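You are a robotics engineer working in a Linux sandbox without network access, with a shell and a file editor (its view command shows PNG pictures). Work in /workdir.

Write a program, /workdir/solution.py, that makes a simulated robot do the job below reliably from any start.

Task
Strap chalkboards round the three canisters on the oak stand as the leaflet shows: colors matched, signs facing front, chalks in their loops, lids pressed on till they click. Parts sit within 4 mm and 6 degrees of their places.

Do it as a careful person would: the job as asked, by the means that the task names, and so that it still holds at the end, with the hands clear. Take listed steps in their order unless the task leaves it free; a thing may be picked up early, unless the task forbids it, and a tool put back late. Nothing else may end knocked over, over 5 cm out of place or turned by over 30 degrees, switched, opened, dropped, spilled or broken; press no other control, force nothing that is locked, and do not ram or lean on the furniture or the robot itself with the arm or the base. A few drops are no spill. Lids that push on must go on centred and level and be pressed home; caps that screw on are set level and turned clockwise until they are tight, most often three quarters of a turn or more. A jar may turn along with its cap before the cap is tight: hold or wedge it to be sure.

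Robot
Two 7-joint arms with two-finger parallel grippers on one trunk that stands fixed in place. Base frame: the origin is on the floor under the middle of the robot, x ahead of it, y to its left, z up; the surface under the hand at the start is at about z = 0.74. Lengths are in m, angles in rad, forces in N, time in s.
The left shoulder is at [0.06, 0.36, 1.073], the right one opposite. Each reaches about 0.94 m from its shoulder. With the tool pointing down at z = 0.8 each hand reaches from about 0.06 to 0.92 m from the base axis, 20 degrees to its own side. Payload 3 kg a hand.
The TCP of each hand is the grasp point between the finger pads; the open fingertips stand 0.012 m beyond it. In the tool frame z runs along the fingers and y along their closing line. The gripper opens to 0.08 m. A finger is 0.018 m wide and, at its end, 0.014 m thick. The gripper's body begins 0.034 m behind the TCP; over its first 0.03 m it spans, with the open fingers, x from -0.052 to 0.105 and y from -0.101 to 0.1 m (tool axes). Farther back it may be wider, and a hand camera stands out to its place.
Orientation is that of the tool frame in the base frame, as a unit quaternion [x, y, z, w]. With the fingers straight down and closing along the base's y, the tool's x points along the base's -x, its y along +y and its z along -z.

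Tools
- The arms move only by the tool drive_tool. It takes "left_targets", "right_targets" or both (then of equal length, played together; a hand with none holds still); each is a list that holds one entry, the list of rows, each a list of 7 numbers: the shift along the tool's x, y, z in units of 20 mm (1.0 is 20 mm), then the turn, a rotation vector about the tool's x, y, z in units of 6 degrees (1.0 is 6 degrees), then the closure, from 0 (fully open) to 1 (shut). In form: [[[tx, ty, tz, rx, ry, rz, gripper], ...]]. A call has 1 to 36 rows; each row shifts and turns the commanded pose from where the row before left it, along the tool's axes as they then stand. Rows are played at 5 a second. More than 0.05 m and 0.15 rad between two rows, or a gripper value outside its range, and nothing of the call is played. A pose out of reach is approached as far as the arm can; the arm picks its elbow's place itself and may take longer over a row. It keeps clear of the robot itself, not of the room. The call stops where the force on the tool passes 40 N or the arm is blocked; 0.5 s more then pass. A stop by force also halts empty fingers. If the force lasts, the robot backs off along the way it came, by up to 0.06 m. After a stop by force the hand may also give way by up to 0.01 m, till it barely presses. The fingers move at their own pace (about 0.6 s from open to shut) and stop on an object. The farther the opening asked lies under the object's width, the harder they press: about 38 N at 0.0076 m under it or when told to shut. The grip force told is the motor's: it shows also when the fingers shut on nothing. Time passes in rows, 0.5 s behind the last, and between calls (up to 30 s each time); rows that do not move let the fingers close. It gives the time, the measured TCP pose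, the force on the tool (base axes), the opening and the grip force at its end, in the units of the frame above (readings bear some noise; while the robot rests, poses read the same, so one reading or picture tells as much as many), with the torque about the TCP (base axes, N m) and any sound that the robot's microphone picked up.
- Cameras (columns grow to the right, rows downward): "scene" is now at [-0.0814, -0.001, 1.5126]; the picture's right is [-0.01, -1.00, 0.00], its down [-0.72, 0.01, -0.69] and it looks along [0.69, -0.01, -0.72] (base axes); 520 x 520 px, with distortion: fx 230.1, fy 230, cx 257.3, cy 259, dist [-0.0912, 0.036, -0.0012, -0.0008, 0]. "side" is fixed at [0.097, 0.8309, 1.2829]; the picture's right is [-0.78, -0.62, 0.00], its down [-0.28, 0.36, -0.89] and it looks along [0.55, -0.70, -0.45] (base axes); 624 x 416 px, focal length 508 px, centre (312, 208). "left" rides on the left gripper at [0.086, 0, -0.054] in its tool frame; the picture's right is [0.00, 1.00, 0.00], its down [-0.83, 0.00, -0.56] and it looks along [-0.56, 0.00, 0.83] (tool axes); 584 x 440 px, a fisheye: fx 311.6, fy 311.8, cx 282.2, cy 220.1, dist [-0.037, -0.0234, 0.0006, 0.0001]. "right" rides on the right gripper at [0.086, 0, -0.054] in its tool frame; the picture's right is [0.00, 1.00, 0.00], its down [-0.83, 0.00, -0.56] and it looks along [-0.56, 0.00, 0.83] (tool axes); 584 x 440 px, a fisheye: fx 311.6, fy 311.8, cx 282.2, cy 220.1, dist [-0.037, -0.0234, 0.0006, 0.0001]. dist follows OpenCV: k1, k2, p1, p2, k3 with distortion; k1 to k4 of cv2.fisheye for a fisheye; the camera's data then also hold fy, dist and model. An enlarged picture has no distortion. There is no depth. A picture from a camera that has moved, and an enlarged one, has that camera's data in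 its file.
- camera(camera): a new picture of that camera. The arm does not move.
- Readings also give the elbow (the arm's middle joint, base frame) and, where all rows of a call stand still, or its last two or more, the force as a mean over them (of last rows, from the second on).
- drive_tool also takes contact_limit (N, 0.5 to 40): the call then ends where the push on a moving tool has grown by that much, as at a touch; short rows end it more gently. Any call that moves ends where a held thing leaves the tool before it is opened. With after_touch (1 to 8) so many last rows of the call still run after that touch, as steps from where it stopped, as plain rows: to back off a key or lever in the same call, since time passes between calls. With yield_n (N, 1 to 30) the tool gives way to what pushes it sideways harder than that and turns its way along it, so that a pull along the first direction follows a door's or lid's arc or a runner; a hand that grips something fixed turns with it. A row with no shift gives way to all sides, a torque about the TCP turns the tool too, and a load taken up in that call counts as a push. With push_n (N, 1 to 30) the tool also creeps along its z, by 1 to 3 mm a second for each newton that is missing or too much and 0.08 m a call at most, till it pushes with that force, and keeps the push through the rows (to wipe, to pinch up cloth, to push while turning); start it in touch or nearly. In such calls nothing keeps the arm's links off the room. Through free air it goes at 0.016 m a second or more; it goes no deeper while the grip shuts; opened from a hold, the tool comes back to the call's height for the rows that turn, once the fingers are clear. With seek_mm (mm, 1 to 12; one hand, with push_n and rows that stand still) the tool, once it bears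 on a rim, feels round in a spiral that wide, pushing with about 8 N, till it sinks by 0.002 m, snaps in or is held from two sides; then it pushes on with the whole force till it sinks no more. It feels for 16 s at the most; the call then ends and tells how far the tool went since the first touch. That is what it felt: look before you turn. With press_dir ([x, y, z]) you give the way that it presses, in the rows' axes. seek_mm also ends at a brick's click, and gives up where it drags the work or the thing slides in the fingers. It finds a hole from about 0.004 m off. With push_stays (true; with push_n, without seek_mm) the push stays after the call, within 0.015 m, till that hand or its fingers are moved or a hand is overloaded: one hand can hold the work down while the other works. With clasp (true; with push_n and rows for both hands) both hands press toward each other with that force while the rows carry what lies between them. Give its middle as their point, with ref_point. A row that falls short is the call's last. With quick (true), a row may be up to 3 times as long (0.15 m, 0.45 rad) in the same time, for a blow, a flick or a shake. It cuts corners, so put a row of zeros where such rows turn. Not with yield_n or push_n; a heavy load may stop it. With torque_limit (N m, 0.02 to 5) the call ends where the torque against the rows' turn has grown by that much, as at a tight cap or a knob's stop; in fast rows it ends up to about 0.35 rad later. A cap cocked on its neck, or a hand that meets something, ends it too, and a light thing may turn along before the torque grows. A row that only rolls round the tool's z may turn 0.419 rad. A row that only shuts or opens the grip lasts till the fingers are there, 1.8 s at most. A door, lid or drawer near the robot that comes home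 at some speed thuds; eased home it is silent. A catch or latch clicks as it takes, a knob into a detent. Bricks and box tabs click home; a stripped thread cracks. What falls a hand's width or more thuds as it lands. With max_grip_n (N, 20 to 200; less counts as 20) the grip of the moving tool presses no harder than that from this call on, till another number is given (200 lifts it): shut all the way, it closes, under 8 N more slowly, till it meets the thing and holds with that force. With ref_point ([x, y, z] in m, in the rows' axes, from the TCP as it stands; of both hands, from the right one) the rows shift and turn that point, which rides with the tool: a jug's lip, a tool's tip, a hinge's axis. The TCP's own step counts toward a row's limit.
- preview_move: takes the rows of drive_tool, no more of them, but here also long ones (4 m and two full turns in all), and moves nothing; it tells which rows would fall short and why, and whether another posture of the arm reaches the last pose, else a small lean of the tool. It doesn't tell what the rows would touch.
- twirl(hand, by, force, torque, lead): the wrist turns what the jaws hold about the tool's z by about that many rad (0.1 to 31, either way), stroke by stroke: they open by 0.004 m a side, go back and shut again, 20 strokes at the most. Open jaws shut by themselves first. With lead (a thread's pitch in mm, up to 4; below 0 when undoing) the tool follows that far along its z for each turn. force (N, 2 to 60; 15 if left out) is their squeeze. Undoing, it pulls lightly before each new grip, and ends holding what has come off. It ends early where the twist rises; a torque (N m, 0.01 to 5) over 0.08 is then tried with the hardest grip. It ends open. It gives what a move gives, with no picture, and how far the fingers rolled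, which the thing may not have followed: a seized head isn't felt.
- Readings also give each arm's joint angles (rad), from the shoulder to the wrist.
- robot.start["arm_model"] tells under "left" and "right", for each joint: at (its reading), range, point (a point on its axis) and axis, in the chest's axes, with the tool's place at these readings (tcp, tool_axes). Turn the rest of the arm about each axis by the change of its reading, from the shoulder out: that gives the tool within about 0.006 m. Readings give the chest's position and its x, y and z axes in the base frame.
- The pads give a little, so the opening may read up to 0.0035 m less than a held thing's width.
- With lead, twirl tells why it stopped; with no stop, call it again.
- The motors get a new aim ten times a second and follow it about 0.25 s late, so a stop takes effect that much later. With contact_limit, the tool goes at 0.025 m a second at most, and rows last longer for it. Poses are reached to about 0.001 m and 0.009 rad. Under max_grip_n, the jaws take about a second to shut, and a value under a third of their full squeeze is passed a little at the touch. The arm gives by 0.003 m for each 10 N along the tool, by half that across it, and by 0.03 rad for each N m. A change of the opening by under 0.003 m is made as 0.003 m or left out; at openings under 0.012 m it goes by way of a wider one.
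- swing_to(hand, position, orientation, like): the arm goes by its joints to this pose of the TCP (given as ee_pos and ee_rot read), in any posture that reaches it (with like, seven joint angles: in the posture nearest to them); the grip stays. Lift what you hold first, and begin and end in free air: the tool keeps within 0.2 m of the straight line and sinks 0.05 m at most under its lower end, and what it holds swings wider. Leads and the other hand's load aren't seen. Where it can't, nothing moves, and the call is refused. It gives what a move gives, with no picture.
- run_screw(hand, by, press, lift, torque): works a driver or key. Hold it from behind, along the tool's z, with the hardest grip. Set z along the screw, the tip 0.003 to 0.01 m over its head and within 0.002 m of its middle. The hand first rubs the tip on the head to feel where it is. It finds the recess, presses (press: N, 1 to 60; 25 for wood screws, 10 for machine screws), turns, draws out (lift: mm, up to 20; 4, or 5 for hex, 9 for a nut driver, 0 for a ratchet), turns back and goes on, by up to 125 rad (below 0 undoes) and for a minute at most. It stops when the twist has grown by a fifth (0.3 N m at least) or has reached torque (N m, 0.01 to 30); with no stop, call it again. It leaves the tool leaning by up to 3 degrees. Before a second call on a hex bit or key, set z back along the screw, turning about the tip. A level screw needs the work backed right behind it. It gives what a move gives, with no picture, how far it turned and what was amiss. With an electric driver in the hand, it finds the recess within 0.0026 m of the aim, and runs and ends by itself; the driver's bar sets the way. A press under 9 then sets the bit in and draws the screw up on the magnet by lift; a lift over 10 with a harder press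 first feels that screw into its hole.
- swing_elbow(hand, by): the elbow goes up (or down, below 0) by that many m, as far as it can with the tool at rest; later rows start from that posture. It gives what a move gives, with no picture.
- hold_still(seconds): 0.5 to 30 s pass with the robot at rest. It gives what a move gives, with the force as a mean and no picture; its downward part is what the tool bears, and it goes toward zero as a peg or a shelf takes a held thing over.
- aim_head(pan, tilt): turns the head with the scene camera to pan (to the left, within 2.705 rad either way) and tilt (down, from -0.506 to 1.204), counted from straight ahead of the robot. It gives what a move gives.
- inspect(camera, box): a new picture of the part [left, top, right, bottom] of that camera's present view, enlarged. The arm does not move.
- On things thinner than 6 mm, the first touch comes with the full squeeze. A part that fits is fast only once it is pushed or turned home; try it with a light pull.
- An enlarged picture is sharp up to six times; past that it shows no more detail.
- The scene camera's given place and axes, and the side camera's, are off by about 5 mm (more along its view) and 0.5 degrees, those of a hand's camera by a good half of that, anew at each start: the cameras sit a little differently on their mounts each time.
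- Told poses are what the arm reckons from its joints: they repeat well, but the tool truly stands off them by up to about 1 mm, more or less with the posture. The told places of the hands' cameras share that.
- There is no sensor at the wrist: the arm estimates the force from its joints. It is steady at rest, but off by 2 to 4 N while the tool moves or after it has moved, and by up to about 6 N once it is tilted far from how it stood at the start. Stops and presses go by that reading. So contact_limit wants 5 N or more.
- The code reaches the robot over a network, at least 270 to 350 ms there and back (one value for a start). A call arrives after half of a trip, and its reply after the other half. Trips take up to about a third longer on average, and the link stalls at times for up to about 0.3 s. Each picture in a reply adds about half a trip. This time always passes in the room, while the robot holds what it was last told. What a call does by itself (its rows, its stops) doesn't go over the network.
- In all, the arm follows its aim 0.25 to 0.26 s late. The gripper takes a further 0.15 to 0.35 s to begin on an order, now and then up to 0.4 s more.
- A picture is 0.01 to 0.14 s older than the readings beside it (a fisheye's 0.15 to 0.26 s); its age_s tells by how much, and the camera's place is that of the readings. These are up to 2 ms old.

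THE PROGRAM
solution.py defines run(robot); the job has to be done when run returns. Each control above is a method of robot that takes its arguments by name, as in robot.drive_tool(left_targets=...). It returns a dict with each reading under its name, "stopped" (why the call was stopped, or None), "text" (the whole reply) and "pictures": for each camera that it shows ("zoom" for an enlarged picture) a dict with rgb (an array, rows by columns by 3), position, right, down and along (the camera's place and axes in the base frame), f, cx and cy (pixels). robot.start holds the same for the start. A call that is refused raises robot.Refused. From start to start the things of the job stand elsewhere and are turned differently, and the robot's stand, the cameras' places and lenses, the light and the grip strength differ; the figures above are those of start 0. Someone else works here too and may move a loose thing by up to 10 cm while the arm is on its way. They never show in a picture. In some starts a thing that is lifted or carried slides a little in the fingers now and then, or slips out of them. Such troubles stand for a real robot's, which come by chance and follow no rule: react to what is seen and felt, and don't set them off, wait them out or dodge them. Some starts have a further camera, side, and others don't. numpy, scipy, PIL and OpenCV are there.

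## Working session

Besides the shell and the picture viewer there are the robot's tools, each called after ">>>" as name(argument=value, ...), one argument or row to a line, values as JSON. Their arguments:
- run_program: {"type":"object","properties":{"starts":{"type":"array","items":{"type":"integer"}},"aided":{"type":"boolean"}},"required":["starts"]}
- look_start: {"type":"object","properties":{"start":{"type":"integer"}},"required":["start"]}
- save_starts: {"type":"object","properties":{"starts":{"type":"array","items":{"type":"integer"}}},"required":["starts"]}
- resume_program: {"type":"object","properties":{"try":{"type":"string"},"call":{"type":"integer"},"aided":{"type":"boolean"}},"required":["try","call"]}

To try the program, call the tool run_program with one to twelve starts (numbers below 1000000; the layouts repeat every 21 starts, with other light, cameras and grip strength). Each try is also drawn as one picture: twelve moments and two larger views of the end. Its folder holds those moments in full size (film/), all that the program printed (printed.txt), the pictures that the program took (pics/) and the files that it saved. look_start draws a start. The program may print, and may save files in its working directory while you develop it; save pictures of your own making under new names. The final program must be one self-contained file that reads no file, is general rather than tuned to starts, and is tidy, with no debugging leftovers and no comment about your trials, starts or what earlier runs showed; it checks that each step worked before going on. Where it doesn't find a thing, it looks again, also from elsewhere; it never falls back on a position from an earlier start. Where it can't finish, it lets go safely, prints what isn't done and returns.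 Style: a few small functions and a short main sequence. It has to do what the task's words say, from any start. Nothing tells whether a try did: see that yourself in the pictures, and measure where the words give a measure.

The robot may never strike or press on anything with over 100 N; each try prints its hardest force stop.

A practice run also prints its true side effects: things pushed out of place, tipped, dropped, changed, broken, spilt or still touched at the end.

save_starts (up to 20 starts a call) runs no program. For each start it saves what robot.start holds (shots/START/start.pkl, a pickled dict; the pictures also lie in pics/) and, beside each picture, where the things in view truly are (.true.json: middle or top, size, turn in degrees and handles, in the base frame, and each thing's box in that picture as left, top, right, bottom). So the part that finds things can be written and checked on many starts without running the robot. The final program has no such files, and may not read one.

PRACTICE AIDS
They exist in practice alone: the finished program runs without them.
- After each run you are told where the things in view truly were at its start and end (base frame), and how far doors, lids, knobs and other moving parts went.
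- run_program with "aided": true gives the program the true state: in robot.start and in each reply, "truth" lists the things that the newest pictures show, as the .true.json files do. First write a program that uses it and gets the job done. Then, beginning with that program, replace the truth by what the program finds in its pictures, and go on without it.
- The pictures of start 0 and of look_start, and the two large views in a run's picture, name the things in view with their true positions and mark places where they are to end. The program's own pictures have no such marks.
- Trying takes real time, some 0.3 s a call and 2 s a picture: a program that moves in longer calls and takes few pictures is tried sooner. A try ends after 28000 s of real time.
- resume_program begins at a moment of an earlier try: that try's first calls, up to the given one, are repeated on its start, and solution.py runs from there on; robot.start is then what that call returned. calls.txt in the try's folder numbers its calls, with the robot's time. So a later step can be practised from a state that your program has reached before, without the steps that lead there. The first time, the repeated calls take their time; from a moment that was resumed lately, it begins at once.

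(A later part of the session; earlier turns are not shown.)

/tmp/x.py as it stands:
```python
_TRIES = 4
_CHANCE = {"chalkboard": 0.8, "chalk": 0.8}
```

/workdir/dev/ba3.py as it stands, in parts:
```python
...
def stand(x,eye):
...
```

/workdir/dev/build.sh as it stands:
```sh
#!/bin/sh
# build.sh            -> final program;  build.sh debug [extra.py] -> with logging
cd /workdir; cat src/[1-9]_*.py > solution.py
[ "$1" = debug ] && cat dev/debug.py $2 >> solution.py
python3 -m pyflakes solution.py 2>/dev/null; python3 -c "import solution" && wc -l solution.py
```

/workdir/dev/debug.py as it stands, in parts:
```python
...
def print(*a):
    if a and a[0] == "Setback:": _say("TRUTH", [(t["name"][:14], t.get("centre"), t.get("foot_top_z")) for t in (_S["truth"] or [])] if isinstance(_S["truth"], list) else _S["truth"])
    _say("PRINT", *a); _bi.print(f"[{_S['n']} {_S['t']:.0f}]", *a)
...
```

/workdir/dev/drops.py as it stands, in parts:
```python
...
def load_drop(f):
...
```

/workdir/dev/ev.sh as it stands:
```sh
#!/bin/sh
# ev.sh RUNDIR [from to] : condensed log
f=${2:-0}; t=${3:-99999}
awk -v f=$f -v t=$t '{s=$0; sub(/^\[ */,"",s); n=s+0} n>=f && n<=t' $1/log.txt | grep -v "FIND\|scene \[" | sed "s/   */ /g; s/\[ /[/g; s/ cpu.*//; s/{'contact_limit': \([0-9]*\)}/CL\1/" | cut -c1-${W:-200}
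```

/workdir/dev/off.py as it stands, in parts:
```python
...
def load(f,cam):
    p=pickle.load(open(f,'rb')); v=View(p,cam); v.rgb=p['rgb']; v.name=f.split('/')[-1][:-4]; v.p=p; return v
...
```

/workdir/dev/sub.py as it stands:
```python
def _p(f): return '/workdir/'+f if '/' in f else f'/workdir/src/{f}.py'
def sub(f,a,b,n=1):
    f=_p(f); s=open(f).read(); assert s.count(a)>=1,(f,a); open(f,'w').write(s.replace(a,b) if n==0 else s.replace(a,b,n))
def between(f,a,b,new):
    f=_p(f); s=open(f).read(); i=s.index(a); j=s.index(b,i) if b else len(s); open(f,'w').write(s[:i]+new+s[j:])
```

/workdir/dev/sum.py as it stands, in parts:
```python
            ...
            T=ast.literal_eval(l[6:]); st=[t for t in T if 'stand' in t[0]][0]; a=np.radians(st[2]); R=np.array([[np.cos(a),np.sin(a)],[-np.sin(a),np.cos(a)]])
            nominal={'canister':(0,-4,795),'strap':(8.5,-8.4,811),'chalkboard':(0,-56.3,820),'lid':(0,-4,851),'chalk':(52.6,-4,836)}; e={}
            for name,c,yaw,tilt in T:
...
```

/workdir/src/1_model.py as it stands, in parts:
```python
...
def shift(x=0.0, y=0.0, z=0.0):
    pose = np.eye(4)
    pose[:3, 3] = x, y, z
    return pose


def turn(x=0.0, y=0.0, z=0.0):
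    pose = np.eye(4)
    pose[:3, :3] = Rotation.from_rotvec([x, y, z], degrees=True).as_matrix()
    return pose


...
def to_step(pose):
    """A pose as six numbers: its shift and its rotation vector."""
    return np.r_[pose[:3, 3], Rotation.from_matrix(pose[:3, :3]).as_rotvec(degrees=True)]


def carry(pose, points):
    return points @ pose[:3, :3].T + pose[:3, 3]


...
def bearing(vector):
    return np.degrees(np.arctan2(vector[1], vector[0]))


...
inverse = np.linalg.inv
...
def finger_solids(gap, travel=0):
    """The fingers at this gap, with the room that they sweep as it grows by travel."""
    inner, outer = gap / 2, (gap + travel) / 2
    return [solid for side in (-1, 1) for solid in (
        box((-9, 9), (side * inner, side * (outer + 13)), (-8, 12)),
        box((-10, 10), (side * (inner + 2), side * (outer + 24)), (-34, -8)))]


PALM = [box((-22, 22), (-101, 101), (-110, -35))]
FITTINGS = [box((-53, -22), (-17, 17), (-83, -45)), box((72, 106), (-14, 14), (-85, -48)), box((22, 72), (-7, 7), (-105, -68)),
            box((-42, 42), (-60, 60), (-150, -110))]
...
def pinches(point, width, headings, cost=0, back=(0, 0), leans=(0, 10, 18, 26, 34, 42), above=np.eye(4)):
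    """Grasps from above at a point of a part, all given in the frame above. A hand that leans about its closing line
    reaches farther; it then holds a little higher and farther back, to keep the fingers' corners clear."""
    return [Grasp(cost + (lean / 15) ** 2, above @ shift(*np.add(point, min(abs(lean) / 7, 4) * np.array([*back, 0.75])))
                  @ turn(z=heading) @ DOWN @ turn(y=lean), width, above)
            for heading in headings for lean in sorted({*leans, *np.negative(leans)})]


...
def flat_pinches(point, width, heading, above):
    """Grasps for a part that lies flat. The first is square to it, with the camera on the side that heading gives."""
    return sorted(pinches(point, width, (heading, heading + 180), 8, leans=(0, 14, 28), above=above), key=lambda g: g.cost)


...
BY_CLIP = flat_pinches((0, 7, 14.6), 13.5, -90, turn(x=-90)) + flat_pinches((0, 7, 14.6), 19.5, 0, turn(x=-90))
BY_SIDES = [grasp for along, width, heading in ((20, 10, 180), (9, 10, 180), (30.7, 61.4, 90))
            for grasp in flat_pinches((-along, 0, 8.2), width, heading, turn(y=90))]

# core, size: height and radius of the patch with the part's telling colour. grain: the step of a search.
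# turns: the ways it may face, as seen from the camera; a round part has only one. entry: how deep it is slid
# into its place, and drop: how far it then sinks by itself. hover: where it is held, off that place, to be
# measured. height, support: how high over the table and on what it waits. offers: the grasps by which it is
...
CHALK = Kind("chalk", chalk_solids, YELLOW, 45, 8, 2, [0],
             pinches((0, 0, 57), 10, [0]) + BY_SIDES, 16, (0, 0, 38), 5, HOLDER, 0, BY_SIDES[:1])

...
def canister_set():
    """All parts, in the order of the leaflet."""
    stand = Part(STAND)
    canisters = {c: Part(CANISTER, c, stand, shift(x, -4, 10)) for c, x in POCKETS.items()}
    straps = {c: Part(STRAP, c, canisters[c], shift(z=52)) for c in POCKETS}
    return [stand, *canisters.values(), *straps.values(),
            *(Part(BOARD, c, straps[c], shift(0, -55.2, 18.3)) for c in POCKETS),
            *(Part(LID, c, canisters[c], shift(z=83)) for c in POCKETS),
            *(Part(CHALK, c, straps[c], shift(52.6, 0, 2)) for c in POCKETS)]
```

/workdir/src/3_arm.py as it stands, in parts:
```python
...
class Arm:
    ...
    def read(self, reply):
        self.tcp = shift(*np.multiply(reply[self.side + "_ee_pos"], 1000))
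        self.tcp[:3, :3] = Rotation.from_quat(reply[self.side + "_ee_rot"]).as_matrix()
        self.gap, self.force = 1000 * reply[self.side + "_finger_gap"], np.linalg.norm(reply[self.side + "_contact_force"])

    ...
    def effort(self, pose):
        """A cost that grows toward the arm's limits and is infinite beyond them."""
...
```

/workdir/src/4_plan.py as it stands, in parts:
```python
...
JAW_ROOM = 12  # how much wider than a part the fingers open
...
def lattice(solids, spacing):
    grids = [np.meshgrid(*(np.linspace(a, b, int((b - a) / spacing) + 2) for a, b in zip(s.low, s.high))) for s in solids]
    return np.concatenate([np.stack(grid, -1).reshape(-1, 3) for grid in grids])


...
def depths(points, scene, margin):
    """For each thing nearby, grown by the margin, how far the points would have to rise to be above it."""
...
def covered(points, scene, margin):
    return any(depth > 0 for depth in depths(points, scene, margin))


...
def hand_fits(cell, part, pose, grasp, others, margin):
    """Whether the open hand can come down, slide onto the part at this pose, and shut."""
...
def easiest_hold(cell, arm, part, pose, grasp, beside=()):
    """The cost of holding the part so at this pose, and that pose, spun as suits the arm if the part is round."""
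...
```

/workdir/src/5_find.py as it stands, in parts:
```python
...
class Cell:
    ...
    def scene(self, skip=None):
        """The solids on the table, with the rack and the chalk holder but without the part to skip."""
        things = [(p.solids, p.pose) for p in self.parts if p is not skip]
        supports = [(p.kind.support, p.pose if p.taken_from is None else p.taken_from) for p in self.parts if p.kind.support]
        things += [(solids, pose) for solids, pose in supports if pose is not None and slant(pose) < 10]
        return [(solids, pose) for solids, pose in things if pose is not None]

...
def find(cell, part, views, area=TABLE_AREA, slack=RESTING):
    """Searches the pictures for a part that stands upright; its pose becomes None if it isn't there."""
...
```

```bash
cd /workdir; cat dev/slips.sh; grep -h "left the tool" runs/0{11,12,13,14,17,19,22}_start*/log.txt | grep -v PRINT | cut -c1-150; W=200 dev/ev.sh runs/022_start115 420 450 | tail -42
```

```text
#!/bin/sh
for r in "$@"; do grep -v "fit#\|TRUTH" $r/log.txt | awk -v r=$r '{a[NR]=$0} /drive.*held thing left/{print "== " r; for(i=NR-2;i<=NR;i++) print a[i]; f=1} f&&/FIND|PRINT Setback: the [a-z]* \(.*not found/{print; f=0} f&&/PLAN_PART/{print "(confirmed in place)"; f=0}' | sed "s/   */ /g; s/\[ /[/g; s/ cpu.*//; s/F \[[^]]*\]//" | cut -c1-150; done
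[161  353.5]    drive r 15 [ 748.7 -282.7  868.2] F [-0.7 -1.1 -1.3] gap 0.0 [ 0.3  0.6 -0.2  1.8  0.2  0.6 -3. ]  STOP row 5 (right hand): the held t
[ 73  187.7]    drive l 22 [881.3 275.  937.1] F [-0.4  0.4  0.1] gap 0.0 [-0.   0.8  0.2  1.3 -0.1  0.6 -0.1]  STOP row 4 (left hand): the held thing
[362  782.6]    drive l 27 [737.  282.8 912.6] F [-1.6  1.5  0.3] gap 0.0 [ 0.7  0.6 -0.6  1.9  1.1  0.5 -1.2]  STOP row 11 (left hand): the held thin
[260  568.9]    drive l 23 [732.6 320.3 897.7] F [-0.9  0.8  0.3] gap 0.0 [ 0.2  0.5 -0.1  1.9  0.2  0.6 -0.2]  STOP row 7 (left hand): the held thing
[298  643.1]    drive l 5 [537.8 344.1 809.3] F [ 0.2 -0.9 -0.3] gap 0.0   STOP row 5 (left hand): the held thing left the tool; the commanded p 
[146  313.9]    drive r 17 [ 632.  -508.3  866.3] F [ 0.9 -1.5  0.6] gap 0.0 [-0.2  0.4 -0.1  2.1  0.1  0.7  1.4]  STOP row 4 (right hand): the held t
[274  520.7]    drive l 21 [791.3 403.9 896.3] F [-0.4 -0.6 -0.2] gap 0.0 [-0.1  0.7  0.1  1.6  0.   0.7 -0.5]  STOP row 6 (left hand): the held thing
[152  299.6]    drive r 5 [ 731.  -571.5  800.2] F [0.2 0.1 0.3] gap 0.0   STOP row 5 (right hand): the held thing left the tool; the commanded  
[239  459.1]    drive l 12 [686.3 -40.7 899.2] F [ 0.1 -0.7 -0.8] gap 0.0 [ 0.5  0.8  0.1  1.3 -0.1  1.  -1. ]  STOP row 7 (left hand): the held thing
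[153  295.9]    drive r 5 [ 490.9 -440.3  799.8] F [-0.6 -0.1 -1.6] gap 0.0   STOP row 5 (right hand): the held thing left the tool; the commanded  
[178  370.5]    drive r 5 [ 860.9 -426.4  800. ] F [0.4 0.7 0.1] gap 0.0   STOP row 5 (right hand): the held thing left the tool; the commanded  
[207  462.6]    drive r 5 [ 860.  -424.1  799.2] F [ 0.8  0.7 -2.1] gap 0.0   STOP row 5 (right hand): the held thing left the tool; the commanded  
[ 83  202.9]    drive l 5 [741.8  98.4 868.5] F [ 1.   1.6 -1.7] gap 0.0   STOP row 5 (left hand): the held thing left the tool; the commanded p 
[182  368.3]    drive r 5 [ 775.9 -281.1  801.6] F [-0.6  0.  -2.2] gap 0.0   STOP row 5 (right hand): the held thing left the tool; the commanded  
[386  797.0]    drive l 5 [674.4 387.9 816. ] F [ 0.9 -0.4  0.6] gap 0.0   STOP row 5 (left hand): the held thing left the tool; the commanded p 
[342  656.0]    drive l 11 [596.  181.3 804.7] F [-0.2  2.   0.1] gap 0.0 [ 0.2  0.5  0.1  2.1 -0.1  0.5 -0.7]  STOP row 10 (left hand): the held thin
[371  719.0]    drive r 5 [625.9 219.6 816.3] F [0.3 0.9 0.9] gap 0.0   STOP row 5 (right hand): the held thing left the tool; the commanded  
[300  595.9]    drive l 27 [541.7 268.9 909.3] F [-1.5 -0.6 -0.5] gap 0.0 [ 0.3  0.1 -0.   2.3 -0.1  0.8 -0.6]  STOP row 4 (left hand): the held thing
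[398  790.3]    drive r 18 [ 626.  -156.7  926.2] F [0.3 0.3 0.2] gap 0.0 [ 0.2  0.3  0.2  2.  -0.1  0.8 -0.6]  STOP row 13 (right hand): the held thi
[ 83  174.1]    drive l 17 [772.  160.6 938.2] F [ 1.6  1.5 -2.6] gap 0.0 [ 0.   0.6  0.3  1.6  0.1  0.7 -1. ]  STOP row 5 (left hand): the held thing
[147  286.2]    drive r 5 [ 583.  -583.8  795.4] F [-1.  -0.3  1.4] gap 0.0   STOP row 5 (right hand): the held thing left the tool; the commanded  
[176  363.4]    drive r 21 [ 582.6 -585.   868.5] F [-2.2  0.5  1.7] gap 0.0 [-0.2  0.3 -0.2  2.2 -0.2  0.5  1.1]  STOP row 4 (right hand): the held t
[203  388.9]    drive l 5 [617.4 -85.8 875. ] F [-0.7  0.1 -0.9] gap 0.0   STOP row 5 (left hand): the held thing left the tool; the commanded p 
[428  814.2]    drive r 16 [ 777.3 -111.   925.4] F [-0.8  0.4 -1.4] gap 0.0 [ 0.3  0.7 -0.   1.4  0.1  0.8 -0.3]  STOP row 14 (right hand): the held 
[420 799.8] SWING right [583.4 -269.6 973.9] [0.1 0. 0. 2.3 0.2 0.7 -0.9] [0.2 0. 0. 2.2 0. 0.9 -0.8] 
[421 801.4] drive r 4 [584.1 -270.1 863.1] F [-0.4 0.4 0.2] gap 21.6 
[422 801.4] fit#520 chalk (pink) right [422] share 1.00 moved [0.35 0.14 0.08 -0.22 -0.2 -0. ] at [583.58 -269.77 744.6 -0.2 -0.09 53.07]
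[423 803.2] drive r 1 [583.9 -270.5 829.3] F [-0.5 2.8 -0.3] gap 21.6 
[424 804.2] drive r 1 [583.7 -270.3 829.4] F [-0.4 2.3 -0.9] gap 21.6 
[425 806.3] drive r 6 [583.6 -269.8 803.1] F [-0.8 0.5 0.7] gap 21.6 CL7 
[426 808.6] drive r 5 [583.6 -269.8 803.4] F [-0.3 1. 1.6] gap 9.1 
[427 810.4] drive r 5 [582.5 -269.6 846.8] F [0.2 1.8 -1.3] gap 9.1 
[428 814.2] drive r 16 [777.3 -111. 925.4] F [-0.8 0.4 -1.4] gap 0.0 [0.3 0.7 -0. 1.4 0.1 0.8 -0.3] STOP row 14 (right hand): the held thing left the tool; the commanded ['heard: thud']
[429 816.4] drive r 5 [777.2 -111.2 925.3] F [-0.8 0.7 -1.1] gap 22.0 
[430 818.4] drive r 6 [776.7 -111.4 981.1] F [1.2 1.5 -2.6] gap 22.0 
[430 818.4] TRUTH [('oak stand', [0.813, -0.048, 0.758], [0.74, 0.776]), ('green enamel c', [0.806, 0.068, 0.795], [0.75, 0.84]), ('leather strap', [0.811, -0.172, 0.811], [0.802, 0.82]), ('green bord
[430 818.4] PRINT Setback: the right arm was stopped: stopped in row 14 (right hand): the held thing left the tool; the commanded pose is now the measured one
[431 819.6] drive r 2 [776.8 -111.3 980.8] F [1.1 1.5 -2.7] gap 22.0 
[432 822.9] SWING right [299.5 -699.9 1098.4] [-0.9 -0.4 -0. 2.4 -0. 1.1 -0.9] [-1. 0. 0. 2.2 0. 0.9 -1. ] 
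[435 822.9] SURVEY sts:813,-46,-88 chp:None chb:570,-232,-19
[436 829.2] SWING right [693.9 -83.7 974.4] [0.8 0.8 -0.4 1.3 -0.1 1.4 -0.2] [0.4 0. 0. 2.2 0. 0.9 -0.3] 
[437 831.2] drive r 3 [694.4 -84.4 929.5] F [-0.1 0.4 -1.4] gap 80.0 
[439 833.8] drive r 6 [730.2 -192.9 929.1] F [0.2 1.1 -0.3] gap 80.0 
[441 835.8] drive r 3 [729.7 -193.1 974.6] F [0.6 1.1 -2. ] gap 80.0 
[442 839.5] SWING right [299.4 -699.6 1098.1] [-0.9 -0.4 -0. 2.4 -0. 1.1 -0.9] [-1. 0. 0. 2.2 0. 0.9 -1. ] 
[442 839.5] fit#530 chalk (pink) right [438, 440] share 0.13 moved [-0.37 -0.29 -0.01 -0.03 -0. 0. ] at [701.63 -86.29 744.55 -0.03 -0. 15.63]
[442 839.5] fit#531 chalk (pink) right [438, 440] share 0.10 moved [1.05 -0.6 0.03 0. 0.01 -0. ] at [731.05 -154.6 744.59 0.01 0. 68.91]
[442 839.5] fit#532 chalk (pink) right [438, 440] share 0.15 moved [0.46 1.31 0.09 -0.01 -0.03 0. ] at [716.46 -120.69 744.66 -0.01 -0.03 -10.31]
[442 839.5] fit#533 chalk (pink) right [438, 440] share 0.14 moved [0.3 -0.21 0.08 -0. -0.02 -0. ] at [716.3 -120.21 744.64 -0.02 -0.02 79.99]
[442 839.5] fit#534 chalk (pink) right [438, 440] share 0.12 moved [-0.08 -1.03 -0.04 -0.02 -0.01 -0. ] at [719.92 -95.03 744.52 -0.02 0. 80.2 ]
[443 845.3] SWING right [684.6 -146.8 974.5] [0.3 0.4 0. 1.7 -0. 1. -0.4] [0.3 0. 0. 2.2 0. 0.9 -0.4] 
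[444 847.5] drive r 3 [684.7 -144.3 912.8] F [-1. 0.3 -0.6] gap 80.0 
[446 850.4] drive r 6 [654. -115. 914.7] F [-0.2 1. -1. ] gap 80.0 
[448 852.4] drive r 3 [653.6 -115.2 974.4] F [-0.3 0.9 -3. ] gap 80.0 
[449 856.2] SWING right [299.6 -700.1 1098.5] [-0.9 -0.4 -0. 2.4 -0. 1.1 -0.9] [-1. 0. 0. 2.2 0. 0.9 -1. ] 
[449 856.2] HUNT chalk (pink) [733.24 -102.49 744.84] tilt 89 az 113
[449 856.2] PLAN_PART chalk (pink) cost inf none on strap (pink)
[449 856.2] TRUTH [('oak stand', [0.813, -0.048, 0.758], [0.74, 0.776]), ('green enamel c', [0.806, 0.068, 0.795], [0.75, 0.84]), ('leather strap', [0.811, -0.172, 0.811], [0.802, 0.82]), ('green bord
[449 856.2] PRINT Setback: no hand can take the chalk (pink) to its placegrep: runs/013_start*/log.txt: No such file or directory
grep: runs/017_start*/log.txt: No such file or directory
```

```bash
cd /workdir; cat dev/sheet.py | head; ls runs/022_start115/v | sort -n | awk -F. '$1>430 && $1<452' | tr '\n' ' '; ls runs/019_start51/v | sort -n | awk -F. '$1>400 && $1<421' | tr '\n' ' '
```

```text
import sys,glob
from PIL import Image, ImageDraw
cols=int(sys.argv[1]); sz=int(sys.argv[2]); fs=sys.argv[3:]
rows=(len(fs)+cols-1)//cols
W=Image.new('RGB',(sz*cols,sz*rows))
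for i,f in enumerate(fs):
    im=Image.open(f).convert('RGB'); k=sz/max(im.size); im=im.resize((int(im.size[0]*k),int(im.size[1]*k)),Image.LANCZOS)
    ImageDraw.Draw(im).text((3,3),f.split('/')[-1][:-4],fill=(255,255,0))
    W.paste(im,(sz*(i%cols),sz*(i//cols)))
W.save('/tmp/a.png')
433.png 434.png 435.png 438.png 440.png 445.png 447.png 450.png 451.png 403.png 404.png 405.png 408.png 410.png 415.png 417.png 420.png 
```

```bash
cd /workdir; python3 dev/sheet.py 2 420 runs/022_start115/v/434.png runs/022_start115/v/438.png runs/019_start51/v/404.png runs/019_start51/v/408.png
```

```text
(no output)
```

View /tmp/a.png

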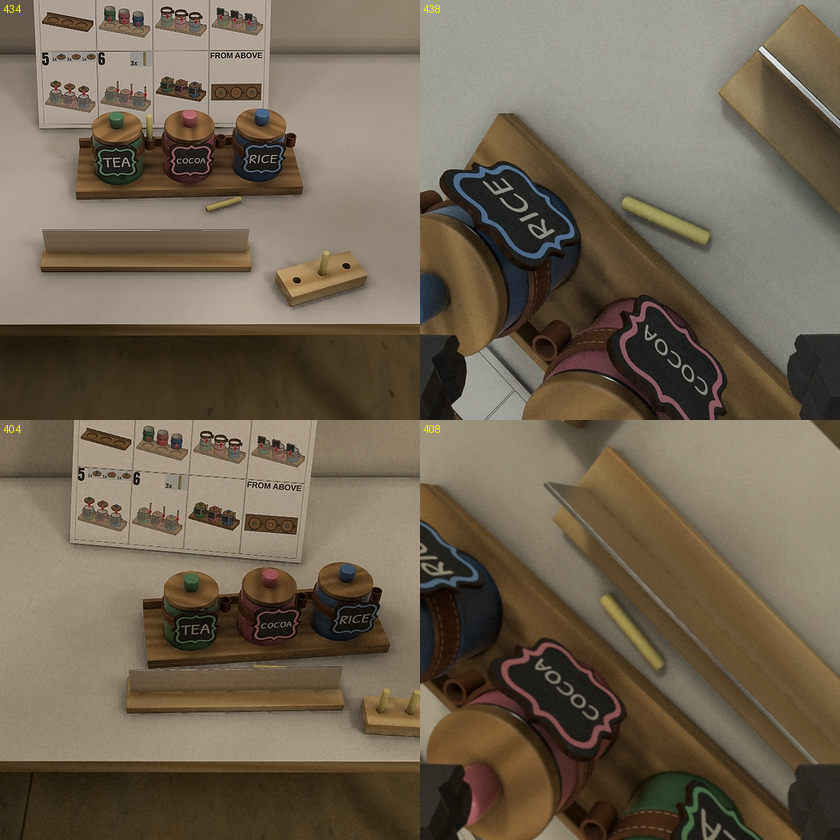

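```bash
cd /workdir; cat > dev/bias.py <<'E'
# bias.py RUNS : true final offsets in the stand's frame, and relative to the host, from FINAL lines
import sys,ast,numpy as np
np.set_printoptions(precision=2,suppress=True,linewidth=200)
nominal={'canister':(0,-4),'strap':(8.5,-8.4),'chalkboard':(0,-56.3),'lid':(0,-4),'chalk':(52.6,-4)}
E={}; Y={}
for run in sys.argv[1:]:
    L=[l for l in open(run+'/log.txt') if '] FINAL' in l]
    if not L: continue
    T=ast.literal_eval(L[0].split('FINAL')[1]); st=[t for t in T if 'stand' in t[0]][0]; a=np.radians(st[2]); R=np.array([[np.cos(a),np.sin(a)],[-np.sin(a),np.cos(a)]]); got={}
    for name,c,yaw,tilt in T:
        k=name.split()[-1]
        if k in nominal:
            p=R@(np.subtract(c[:2],st[1][:2])*1e3)-nominal[k]; i=int(np.argmin([abs(p[0]-x) for x in(-116,0,116)])); p[0]-=116*(i-1)
            if abs(p).max()<8: got[k,i]=p; Y.setdefault(k,[]).append((yaw-st[2]+180)%360-180)
    for (k,i),p in got.items():
        E.setdefault((k,'stand',i),[]).append(p)
        if k!='canister' and ('canister',i) in got: E.setdefault((k,'canister',9),[]).append(p-got['canister',i])
for key in sorted(E):
    v=np.array(E[key]); print(key,len(v),'mean',v.mean(0),'sd',v.std(0),'max %.1f'%np.linalg.norm(v,axis=1).max())
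for k in('strap','chalkboard'): print(k,'yaw',np.mean(Y[k]).round(2),np.std(Y[k]).round(2),np.abs(Y[k]).max())
E
python3 dev/bias.py runs/019_start* runs/022_start*; cat start0/pics/000_scene.json | head -c 1500; ls shots | head -3; python3 - <<'E'
import json,glob
f=sorted(glob.glob('/workdir/shots/0/pics/*scene.true.json'))[0]
for t in json.load(open(f))[:5]: print(t)
E
```

```text
('canister', 'stand', 0) 24 mean [0.03 0.63] sd [0.87 0.82] max 2.5
('canister', 'stand', 1) 24 mean [0.09 0.52] sd [0.55 0.86] max 2.1
('canister', 'stand', 2) 24 mean [0.04 0.93] sd [0.66 0.79] max 2.4
('chalk', 'canister', 9) 70 mean [0.08 0.54] sd [0.8  0.89] max 2.7
('chalk', 'stand', 0) 23 mean [-0.21  1.4 ] sd [1.09 1.12] max 3.7
('chalk', 'stand', 1) 23 mean [0.24 1.02] sd [0.94 1.24] max 3.8
('chalk', 'stand', 2) 24 mean [0.37 1.31] sd [0.9 1.3] max 4.4
('chalkboard', 'canister', 9) 72 mean [0.3  0.16] sd [1.08 0.58] max 3.3
('chalkboard', 'stand', 0) 24 mean [0.32 0.71] sd [1.1  1.07] max 2.8
('chalkboard', 'stand', 1) 24 mean [0.32 0.65] sd [0.98 1.09] max 3.4
('chalkboard', 'stand', 2) 24 mean [0.41 1.2 ] sd [1.14 0.94] max 3.5
('lid', 'canister', 9) 72 mean [0. 0.] sd [0. 0.] max 0.0
('lid', 'stand', 0) 24 mean [0.03 0.63] sd [0.87 0.82] max 2.5
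('lid', 'stand', 1) 24 mean [0.09 0.52] sd [0.55 0.86] max 2.1
('lid', 'stand', 2) 24 mean [0.04 0.93] sd [0.66 0.79] max 2.4
('strap', 'canister', 9) 72 mean [-0.38  0.82] sd [0.56 0.51] max 2.1
('strap', 'stand', 0) 24 mean [-0.53  1.52] sd [0.87 1.1 ] max 3.7
('strap', 'stand', 1) 24 mean [-0.23  1.24] sd [0.71 1.01] max 3.3
('strap', 'stand', 2) 24 mean [-0.21  1.77] sd [0.8  0.83] max 3.5
strap yaw 0.21 0.78 2.0
chalkboard yaw 0.21 0.78 2.0
{"position": [-0.0814, -0.001, 1.5126], "right": [-0.0116, -0.9999, 0.0], "down": [-0.7235, 0.0084, -0.6903], "along": [0.6902, -0.008, -0.7235], "f": 230.1, "cx": 257.3, "cy": 259.0, "fy": 230.0, "dist": [-0.0912, 0.036, -0.0012, -0.0008, 0], "model": "radial", "age_s": 0.03}0
1
10Traceback (most recent call last):
  File "<stdin>", line 3, in <module>
KeyError: slice(None, 5, None)
```

```bash
cd /workdir; python3 - <<'E'
import json,glob
f=sorted(glob.glob('/workdir/shots/0/pics/*scene.true.json'))[0]
d=json.load(open(f)); print(d.keys())
for k,v in d.items():
    if isinstance(v,list):
        for t in v[:6]: print(k,t)
    else: print(k,v)
E
grep -h "MISFIT" runs/022_start*/log.txt | python3 -c "
import sys,re,numpy as np
np.set_printoptions(precision=2,suppress=True)
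D={}
for l in sys.stdin:
    k=l.split('MISFIT')[1].split()[0]; D.setdefault(k,[]).append(np.array(re.findall(r'\[([^\]]*)\]',l)[-1].split(),float))
for k,v in D.items(): print(k,len(v),np.mean(v,0),np.std(v,0))"
```

```text
dict_keys(['time_s', 'things'])
time_s 0.0
things {'name': 'oak stand', 'centre': [0.781, 0.02, 0.758], 'size': [0.372, 0.12, 0.036], 'yaw': -93.0, 'tilt': 0, 'foot_top_z': [0.74, 0.776], 'box': [212, 229, 290, 253]}
things {'name': 'green enamel canister', 'centre': [0.716, 0.286, 0.785], 'size': [0.089, 0.089, 0.09], 'yaw': -95.0, 'tilt': 0, 'foot_top_z': [0.74, 0.83], 'box': [184, 232, 204, 258]}
things {'name': 'leather strap', 'centre': [0.872, -0.291, 0.749], 'size': [0.106, 0.098, 0.018], 'yaw': -96.0, 'tilt': 0, 'foot_top_z': [0.74, 0.758]}
things {'name': 'green bordered chalkboard', 'centre': [0.555, -0.04, 0.8], 'size': [0.069, 0.01, 0.069], 'yaw': -95.0, 'tilt': 1, 'foot_top_z': [0.766, 0.834], 'box': [257, 263, 274, 275]}
things {'name': 'yellow chalk', 'centre': [0.569, -0.149, 0.776], 'size': [0.01, 0.01, 0.062], 'yaw': -101.0, 'tilt': 0, 'foot_top_z': [0.745, 0.807]}
things {'name': 'pink enamel canister', 'centre': [0.906, 0.312, 0.785], 'size': [0.089, 0.089, 0.09], 'yaw': -89.0, 'tilt': 0, 'foot_top_z': [0.74, 0.83], 'box': [189, 210, 205, 232]}
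canister 36 [-0.18  0.42  0.68  0.06 -0.06  0.  ] [0.56 0.43 0.39 0.28 0.2  0.  ]
strap 36 [-0.22  0.45  0.17  0.04  0.22 -0.01] [0.39 0.48 0.25 0.28 0.27 0.25]
chalkboard 36 [-0.14 -0.55 -0.25  2.59 -0.31  0.01] [0.45 0.26 0.26 0.65 0.43 0.24]
lid 36 [-0.05 -0.08 -0.52 -0.13 -0.01  0.  ] [0.53 0.57 0.28 0.25 0.25 0.  ]
chalk 35 [ 0.22 -0.07  0.2  -0.06  0.08  0.  ] [0.32 0.26 0.22 0.16 0.22 0.  ]
```

```bash
cd /workdir; cat > dev/offs.py <<'E'
import sys,re,numpy as np
np.set_printoptions(precision=2,suppress=True,linewidth=200)
D={}
for run in sys.argv[1:]:
    for l in open(run+'/log.txt'):
        l=l[l.find(']')+1:].strip(); vec=lambda: np.array(re.findall(r'\[([^\]]*)\]',l)[-1].split(),float)
        if l.startswith('PLAN_PART') and 'none' not in l:
            m=re.match(r'PLAN_PART (\w+) \((\w+)\) cost \S+ (\w+) (\S+)',l); key=(m[1],m[3],m[4].split('/')[0],'lean' if abs(int(m[4].split('/')[1]))>15 else 'up'); off=None
        elif l.startswith('MEASURE_IN'): ch=vec()
        elif l.startswith('LOWER True'): off=vec()
        elif l.startswith('MISFIT') and 'True' in l and off is not None: D.setdefault(key,[]).append(np.r_[off,vec()[:3],ch]); off=None
for k in sorted(D):
    v=np.array(D[k])
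    if len(v)>3: print(k,len(v),'off',v.mean(0)[:3],v.std(0)[:2],'misfit',v.mean(0)[3:6],v.std(0)[3:5],'hold',v.mean(0)[6:])
E
python3 dev/offs.py runs/022_start* runs/019_start*; W=190 dev/ev.sh runs/022_start112 104 126
```

```text
[104 200.1] drive r 6 [538.1 302.2 825. ] F [0.2 0.7 1.2] gap 14.7 CL7 
[105 202.3] drive r 5 [538.3 302.2 825.1] F [0.8 0.7 1.1] gap 4.5 
[106 204.1] drive r 5 [538.8 302.3 870. ] F [0.1 0.3 -1.1] gap 4.5 
[107 209.8] drive r 24 [792.7 -61.1 863.3] F [-1.6 -1.4 -0.2] gap 4.5 [0.3 0.9 0.1 1.3 0.2 0.7 -0.9] 
[108 209.8] fit#256 canister (blue) right [108] share 0.84 moved [0.01 0.93 1.6 -0.94 -0.11 -0.11] at [825.42 -77.14 777.5 0.66 0.47 63.9 ]
[108 209.8] MEASURE_IN_HAND canister (blue) change [0.01 0.93 1.6 -0.94 -0.11 -0.11]
[109 209.8] fit#257 stand right [109] share 1.00 moved [0.5 -1.49 0.32 0.18 -0.01 0.25] at [823.46 34.23 739.06 -0.15 0.14 -86.58]
[110 212.5] drive r 4 [794.3 -64.4 845.4] F [0. -0.8 -0.3] gap 4.5 CL7 
[111 213.6] drive r 1 [793.8 -65. 846.4] F [0.3 -1.4 -0.4] gap 4.5 CL7 
[112 214.6] drive r 1 [793.7 -64.3 846.2] F [0.1 -0.9 0.1] gap 4.5 CL7 
[113 215.5] drive r 1 [793.7 -64.3 846.3] F [0. -0.9 0.2] gap 4.5 CL7 
[114 217.4] drive r 7 [793. -64.4 841.4] F [-1.1 -1.6 0.4] gap 4.5 CL6 STOP row 5 (right hand): the force on the tool changed by as much as 
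[114 217.4] LOWER False off [-0.05 0.62 6.92]
[115 219.1] drive r 4 [793.1 -64.5 864.3] F [-0.5 -1.2 -1.3] gap 4.5 
[116 219.1] fit#258 canister (blue) right [116] share 0.86 moved [-0.58 -0.01 -0.67 0.31 -0.08 -0.31] at [827.15 -81.03 779.92 -0.19 -0.03 63.66]
[116 219.1] MEASURE_IN_HAND canister (blue) change [-0.58 -0.01 -0.67 0.31 -0.08 -0.31]
[117 219.1] fit#259 stand right [117] share 1.00 moved [-0.2 0.14 0.3 0.05 -0.08 0. ] at [823.27 34.37 739.36 -0.05 0.11 -86.58]
[118 221.8] drive r 4 [793.5 -66. 845.9] F [-0.2 -0.7 -0.1] gap 4.5 CL7 
[119 222.8] drive r 1 [792.3 -64.7 845.7] F [-0.3 -0.8 0. ] gap 4.5 CL7 
[120 223.9] drive r 1 [792.3 -66. 846.5] F [-0.3 -0.7 -0.2] gap 4.5 CL7 
[121 224.9] drive r 1 [792.8 -65.5 845.6] F [-0.8 -1.3 0.5] gap 4.5 CL7 
[122 227.1] drive r 7 [793.1 -64.9 835. ] F [-1.1 0.5 4.2] gap 4.5 CL6 
[122 227.1] LOWER True off [0.53 0.36 1.16]
[123 229.7] drive r 5 [793.2 -64.9 835. ] F [-0.4 -0.1 1.4] gap 15.4 
[124 231.7] drive r 6 [792.7 -65.9 888.4] F [-1.1 -1.5 0.7] gap 15.4 
[125 231.7] fit#260 stand right [125] share 1.00 moved [0.17 0.17 0.02 0.13 -0.04 0.06] at [823.44 34.54 739.37 0.09 0.18 -86.52]
[126 231.7] fit#261 canister (blue) right [126] share 0.93 moved [0.47 0.13 1.21 -0.23 0.02 0. ] at [826.96 -81.39 750.24 -0.01 0.11 63.48]
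[126 231.7] MISFIT canister (blue) 1.34 True [-0.1 0.47 1.21 -0.04 -0.23 -0. ]Traceback (most recent call last):
  File "/workdir/dev/offs.py", line 8, in <module>
    m=re.match(r'PLAN_PART (\w+) \((\w+)\) cost \S+ (\w+) (\S+)',l); key=(m[1],m[3],m[4].split('/')[0],'lean' if abs(int(m[4].split('/')[1]))>15 else 'up'); off=None
                                                                                                                         ~~~~~~~~~~~~~~~^^^
IndexError: list index out of range
```

```bash
cd /workdir; python3 dev/offs.py runs/022_start*
```

```text
('canister', 'left', '3', 'lean') 6 off [ 0.04 -0.07  0.93] [0.34 0.39] misfit [-0.12  0.28  0.83] [0.67 0.56] hold [-0.71 -0.37  0.31  0.48  0.14  0.04]
('canister', 'left', '3', 'up') 16 off [ 0.13 -0.02  0.11] [0.35 0.24] misfit [-0.21  0.47  0.46] [0.64 0.41] hold [-0.04 -0.67  0.21  0.53  0.13  0.01]
('canister', 'right', '3', 'up') 12 off [0.12 0.24 0.65] [0.26 0.3 ] misfit [-0.14  0.4   0.83] [0.41 0.42] hold [-0.42  0.4   0.12 -0.43  0.22 -0.24]
('chalk', 'right', '10', 'lean') 4 off [-0.02 -0.04  1.26] [0.3  0.23] misfit [0.01 0.01 0.33] [0.11 0.15] hold [-0.25 -0.67 -0.02 -0.18 -0.93  0.04]
('chalk', 'right', '10', 'up') 27 off [ 0.2  -0.1   0.94] [0.3  0.33] misfit [ 0.3  -0.05  0.15] [0.31 0.27] hold [-0.16 -0.27  0.   -0.15 -0.96  0.  ]
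('chalkboard', 'left', '3.6', 'up') 9 off [ 0.11  0.01 -1.5 ] [0.26 0.26] misfit [-0.01 -0.61 -0.05] [0.5  0.33] hold [-0.11  0.09  0.13  0.21 -0.38  0.07]
('chalkboard', 'right', '3.6', 'up') 27 off [ 0.01  0.05 -1.17] [0.39 0.33] misfit [-0.18 -0.52 -0.31] [0.43 0.23] hold [-0.09 -0.4  -0.01 -0.18 -0.13 -0.07]
('lid', 'left', '24', 'lean') 18 off [0.14 0.03 0.69] [0.26 0.28] misfit [-0.04 -0.22 -0.56] [0.57 0.67] hold [ 0.07  0.02  0.19 -0.06  0.01 -0.04]
('lid', 'left', '24', 'up') 6 off [ 0.27 -0.05  0.77] [0.22 0.18] misfit [ 0.03  0.06 -0.57] [0.24 0.36] hold [-0.2  -0.08 -0.13 -0.05 -0.13 -0.02]
('lid', 'right', '24', 'lean') 4 off [0.25 0.07 0.81] [0.13 0.15] misfit [-0.53 -0.   -0.32] [0.18 0.11] hold [ 0.03 -0.29 -0.33  0.02 -0.31  0.01]
('lid', 'right', '24', 'up') 8 off [0.24 0.22 0.87] [0.34 0.31] misfit [ 0.08  0.1  -0.52] [0.6  0.48] hold [-0.12 -0.22 -0.07 -0.   -0.05 -0.01]
('strap', 'right', '16.8', 'up') 8 off [ 0.19  0.19 -0.15] [0.28 0.45] misfit [-0.2   0.22 -0.  ] [0.49 0.34] hold [ 0.14  0.07 -0.07 -0.1  -0.08  0.01]
('strap', 'right', '22.3', 'lean') 6 off [ 0.52  0.18 -0.14] [0.28 0.48] misfit [-0.13  0.82  0.22] [0.16 0.28] hold [ 0.04  0.06  0.02  0.06 -0.38 -0.07]
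('strap', 'right', '22.3', 'up') 20 off [0.36 0.17 0.02] [0.7  0.38] misfit [-0.2   0.45  0.19] [0.34 0.53] hold [-0.07 -0.2  -0.15 -0.03  0.23  0.  ]
```

```bash
cd /workdir; cat dev/drops.py | head -30; cat > dev/skew.py <<'E'
exec(open('/workdir/dev/drops.py').read())
for f in ('/workdir/runs/022_start115/hunt_449.pkl','/workdir/runs/019_start51/hunt_419.pkl'):
    c,p,_,r=load_drop(f); print(f,to_step(inverse(c.stand.pose)@shift(*carry(p.pose,p.middle)))[:3], bearing(p.pose[:2,2])-bearing(c.stand.pose[:2,0]))
    for skew in (0,10,-10,20,-20):
        for g in pinches((-30.7,0,8.2),61.4,(90+skew,270+skew),8,leans=(0,7,14,21,28),above=turn(y=90)):
            for a in c.arms:
                cost,pose=easiest_hold(c,a,p,p.pose,g)
                if cost<np.inf: print('  skew',skew,a.side,'lean %.0f'%np.degrees(np.arcsin((inverse(g.above)@g.pose)[2,0])),'cost %.1f'%cost,'x',(pose@g.pose)[:3,0].round(2))
E
dev/build.sh; OMP_NUM_THREADS=1 timeout 550 python3 dev/skew.py
```

```text
exec(open('/workdir/dev/heads.py').read())
def mkview(raw,cam,fg=()):
    v=View(raw,cam,fg); v.rgb=raw['rgb']; return v
def load_drop(f):
    r=pickle.load(open(f,'rb')); s=r['state']; cams=[]
    for (m,w),n in zip(s['cams'],('scene','left','right')):
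        c=Cam(); c.mount,c.white,c.name=m,w,n; cams.append(c)
    c=offline(cams[0],[]); c.level=s['level']; c.views=[mkview(v,cams[0]) for v in r['head']]
    for a,k in zip(c.arms,cams[1:]): a.camera=k
    for p in c.parts: p.local,p.taken_from,p.inserted,p.placed=s['parts'][p.name]
    part=[p for p in c.parts if p.name==r['name']][0]
    hand=[mkview(raw,cams[1 if r['side']=='left' else 2],[(PALM+finger_solids(gap),tcp)]) for raw,tcp,gap in r['hand']]
    return c,part,hand,r
def all_drops(run='015'):
    o=[]
    for f in sorted(glob.glob(f'/workdir/runs/{run}_start*/drop_*.pkl')):
        r=pickle.load(open(f,'rb')); t=r['truth']
        if t and len(r['hand'])==2 and not(t['tilt']<3 and t['centre'][2] in(.776,.8)) and t['centre'][2]>.7: o.append((r['name'].split()[0],f))
    return [f for _,f in sorted(o)]
1390 solution.py
/workdir/runs/022_start115/hunt_449.pkl [ 53.29 -81.74   5.64] 201.42457003053943
/workdir/runs/019_start51/hunt_419.pkl [  3.12 -79.93   5.45] -9.32053996742404
```

```bash
cd /workdir; cat > dev/skew.py <<'E'
exec(open('/workdir/dev/drops.py').read())
c,p,_,r=load_drop('/workdir/runs/022_start115/hunt_449.pkl'); S=inverse(c.stand.pose)
others=c.scene(p)+c.table
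for skew in (20,-20):
    for g in pinches((-30.7,0,8.2),61.4,(90+skew,270+skew),8,leans=(0,7,14,21),above=turn(y=90)):
        for sym in (p.symmetries[0],):
            pose=p.pose@sym; tcp=pose@g.pose; t=S@tcp
            if abs(t[0,1])<0.95: continue
            o=[]
            for name,pts,m in (('palm',lattice(PALM,13),1.5),('fit',lattice(FITTINGS[:1],13),1.5),('cam',lattice(FITTINGS[1:3],13),1.5),('wrist',lattice(FITTINGS[3:],13),1.5),('fing',lattice(finger_solids(g.width,JAW_ROOM),4),.5)):
                for so,po in others:
                    d=max(depths(carry(tcp,pts),[(so,po)],m),default=-1)
                    if d>0: o.append('%s:%d@%s:%.0f'%(name,len(so),(S@po)[:2,3].round(),d))
            print(skew,'x',t[:3,0].round(2),'effort',[round(a.effort(tcp),1) for a in c.arms],o)
E
OMP_NUM_THREADS=1 timeout 550 python3 dev/skew.py
```

```text
-20 x [ 0.02 -0.93 -0.36] effort [np.float64(1.5), np.float64(0.1)] ['fit:26@[  2. -59.]:33', 'cam:2@[  33. -196.]:21']
-20 x [ 0.02 -0.97 -0.24] effort [np.float64(3.3), np.float64(0.1)] ['fit:26@[  2. -59.]:40', 'cam:2@[  33. -196.]:23']
-20 x [ 0.02 -0.99 -0.12] effort [inf, np.float64(0.1)] ['palm:26@[115. -58.]:63', 'fit:26@[  2. -59.]:31', 'cam:2@[  33. -196.]:10']
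-20 x [ 0.02 -1.    0.  ] effort [inf, np.float64(0.1)] ['palm:26@[  2. -59.]:66', 'palm:26@[115. -58.]:66', 'fit:5@[ 3. -3.]:4', 'fit:6@[ 2. -2.]:23', 'fit:26@[  2. -59.]:48', 'fit:3@[ 3. -4.]:49']
-20 x [ 0.03 -0.99  0.12] effort [inf, np.float64(0.2)] ['palm:6@[ 2. -2.]:22', 'palm:6@[116.  -3.]:37', 'palm:26@[  2. -59.]:68', 'palm:26@[115. -58.]:54', 'fit:5@[ 3. -3.]:48', 'fit:6@[ 2. -2.]:15', 'fit:26@[  2. -59.]:8', 'fit:3@[ 3. -4.]:55']
-20 x [ 0.03 -0.97  0.24] effort [inf, np.float64(1.3)] ['palm:5@[ 3. -3.]:21', 'palm:5@[116.  -3.]:34', 'palm:6@[ 2. -2.]:37', 'palm:6@[116.  -3.]:39', 'palm:26@[  2. -59.]:68', 'palm:26@[115. -58.]:68', 'palm:3@[ 3. -4.]:27', 'palm:3@[116.  -3.]:42', 'fit:5@[ 3. -3.]:40', 'fit:6@[ 2. -2.]:33', 'fit:3@[ 3. -4.]:62', 'wrist:3@[ 3. -4.]:16', 'wrist:3@[116.  -3.]:19', 'fing:26@[115. -58.]:66']
-20 x [ 0.03 -0.93  0.36] effort [inf, inf] ['palm:5@[ 3. -3.]:37', 'palm:5@[116.  -3.]:50', 'palm:6@[ 2. -2.]:40', 'palm:6@[116.  -3.]:42', 'palm:26@[  2. -59.]:70', 'palm:26@[115. -58.]:70', 'palm:3@[ 3. -4.]:55', 'palm:3@[116.  -3.]:58', 'fit:5@[ 3. -3.]:58', 'fit:6@[ 2. -2.]:31', 'fit:3@[ 3. -4.]:69', 'wrist:3@[ 3. -4.]:25', 'wrist:3@[116.  -3.]:27', 'fing:26@[  2. -59.]:74', 'fing:26@[115. -58.]:77']
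-20 x [-0.03  0.93 -0.36] effort [inf, inf] ['palm:5@[ 3. -3.]:37', 'palm:5@[116.  -3.]:50', 'palm:6@[ 2. -2.]:40', 'palm:6@[116.  -3.]:42', 'palm:26@[  2. -59.]:70', 'palm:26@[115. -58.]:70', 'palm:3@[ 3. -4.]:55', 'palm:3@[116.  -3.]:58', 'cam:5@[ 3. -3.]:70', 'cam:6@[ 2. -2.]:55', 'cam:3@[ 3. -4.]:77', 'wrist:3@[ 3. -4.]:25', 'wrist:3@[116.  -3.]:27', 'fing:26@[  2. -59.]:74', 'fing:26@[115. -58.]:77']
-20 x [-0.03  0.97 -0.24] effort [inf, np.float64(1.5)] ['palm:5@[ 3. -3.]:21', 'palm:5@[116.  -3.]:34', 'palm:6@[ 2. -2.]:37', 'palm:6@[116.  -3.]:39', 'palm:26@[  2. -59.]:68', 'palm:26@[115. -58.]:68', 'palm:3@[ 3. -4.]:27', 'palm:3@[116.  -3.]:42', 'cam:5@[ 3. -3.]:48', 'cam:6@[ 2. -2.]:43', 'cam:3@[ 3. -4.]:67', 'wrist:3@[ 3. -4.]:16', 'wrist:3@[116.  -3.]:19', 'fing:26@[115. -58.]:66']
-20 x [-0.03  0.99 -0.12] effort [inf, np.float64(0.4)] ['palm:6@[ 2. -2.]:22', 'palm:6@[116.  -3.]:37', 'palm:26@[  2. -59.]:68', 'palm:26@[115. -58.]:54', 'cam:5@[ 3. -3.]:51', 'cam:6@[ 2. -2.]:30', 'cam:3@[ 3. -4.]:58']
-20 x [-0.02  1.   -0.  ] effort [inf, np.float64(0.4)] ['palm:26@[  2. -59.]:66', 'palm:26@[115. -58.]:66', 'cam:5@[ 3. -3.]:40', 'cam:6@[ 2. -2.]:20', 'cam:3@[ 3. -4.]:46']
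-20 x [-0.02  0.99  0.12] effort [inf, np.float64(0.4)] ['palm:26@[115. -58.]:63', 'cam:5@[ 3. -3.]:30', 'cam:6@[ 2. -2.]:10', 'cam:3@[ 3. -4.]:37']
-20 x [-0.02  0.97  0.24] effort [np.float64(3.4), np.float64(0.4)] ['cam:5@[ 3. -3.]:19', 'cam:6@[ 2. -2.]:3', 'cam:3@[ 3. -4.]:29']
-20 x [-0.02  0.93  0.36] effort [np.float64(1.6), np.float64(0.4)] ['cam:5@[ 3. -3.]:11', 'cam:3@[ 3. -4.]:17']
```

```bash
cd /workdir; cat > dev/cover.py <<'E'
exec(open('/workdir/dev/drops.py').read())
rng=np.random.default_rng(int(sys.argv[2]))
c,p,_,r=load_drop(sys.argv[1]); others=c.scene(p)
sets={'across20':flat_pinches((-20,0,8.2),10,180,turn(y=90)),'across9':flat_pinches((-9,0,8.2),10,180,turn(y=90)),'across3':flat_pinches((-2,0,8.2),10,180,turn(y=90)),'ends':flat_pinches((-30.7,0,8.2),61.4,90,turn(y=90)),
 'skew':[g for s in(-18,18) for g in flat_pinches((-30.7,0,8.2),61.4,90+s,turn(y=90))],
 'steep':pinches((-30.7,0,9),61.4,(90,270),8,leans=(38,),above=turn(y=90))+pinches((-9,0,9),10,(0,180),8,leans=(38,),above=turn(y=90))}
R=[]
while len(R)<80:
    x,y,a=rng.uniform(-186,186),-rng.uniform(65,170),rng.uniform(0,180)
    pose=c.stand.pose@shift(x,y,5.3)@turn(z=a)@turn(y=-90)@shift(z=-30.7)
    if covered(carry(pose,p.outline),others,0): continue
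    row=[]
    for k,gs in sets.items():
        row.append(any(min(arm.effort(pose@s@g.pose) for arm in c.arms)<np.inf and hand_fits(c,p,pose@s,g,others,1.5) for g in gs for s in (np.eye(4),shift(z=61.4)@turn(y=180)@turn(z=180))))
    R.append([y,*row])
R=np.array(R,float); B=R[:,1:]>0
print(list(sets),B.mean(0).round(2),'base',B[:,[0,1,3]].any(1).mean(),*['+%s %.2f'%(k,B[:,[0,1,3,i]].any(1).mean()) for i,k in enumerate(sets) if i in(2,4,5)],'all',B.any(1).mean())
for lo,hi in((65,90),(90,120),(120,170)):
    m=(-R[:,0]>lo)&(-R[:,0]<=hi); print(lo,hi,m.sum(),B[m][:,[0,1,3]].any(1).mean().round(2),B[m].any(1).mean().round(2))
E
OMP_NUM_THREADS=1 timeout 550 python3 dev/cover.py runs/022_start115/hunt_449.pkl 0
```

```text
['across20', 'across9', 'across3', 'ends', 'skew', 'steep'] [0.22 0.25 0.31 0.18 0.39 0.16] base 0.3375 +across3 0.39 +skew 0.49 +steep 0.34 all 0.5125
65 90 8 0.0 0.0
90 120 44 0.32 0.5
120 170 28 0.46 0.68
```

```bash
cd /workdir; python3 - <<'E'
import sys; sys.path.insert(0,'dev')
from sub import *
sub('1_model','shift(x, -4, 10)) for c, x','shift(x, -4.5, 10)) for c, x')
sub('1_model','canisters[c], shift(z=52))','canisters[c], shift(0, -0.5, 52))')
between('1_model','BY_SIDES = [','\n\n# core, size','''BY_SIDES = [grasp for along in (20, 5) for grasp in flat_pinches((-along, 0, 8.2), 10, 180, turn(y=90))]
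BY_ENDS = [grasp._replace(cost=grasp.cost + abs(skew) / 4) for skew in (0, -18, 18)
           for grasp in flat_pinches((-30.7, 0, 8.2), 61.4, 90 + skew, turn(y=90))]''')
sub('1_model','pinches((0, 0, 57), 10, [0]) + BY_SIDES,','pinches((0, 0, 57), 10, [0]) + BY_SIDES + BY_ENDS,')
E
printf '_TRIES = 4\n_CHANCE = {"chalkboard": 0.5, "chalk": 0.4, "lid": 0.3, "strap": 0.2, "canister": 0.3}\n' > /tmp/x.py; cat /tmp/x.py dev/drop.py > /tmp/y.py; dev/build.sh debug /tmp/y.py; python3 - <<'E'
import numpy as np
from scipy.spatial import KDTree
s=np.empty((0,3)); print(np.minimum(KDTree(s).query_ball_point(s,20,return_length=True),20))
E
```

```text
1522 solution.py
[]
```

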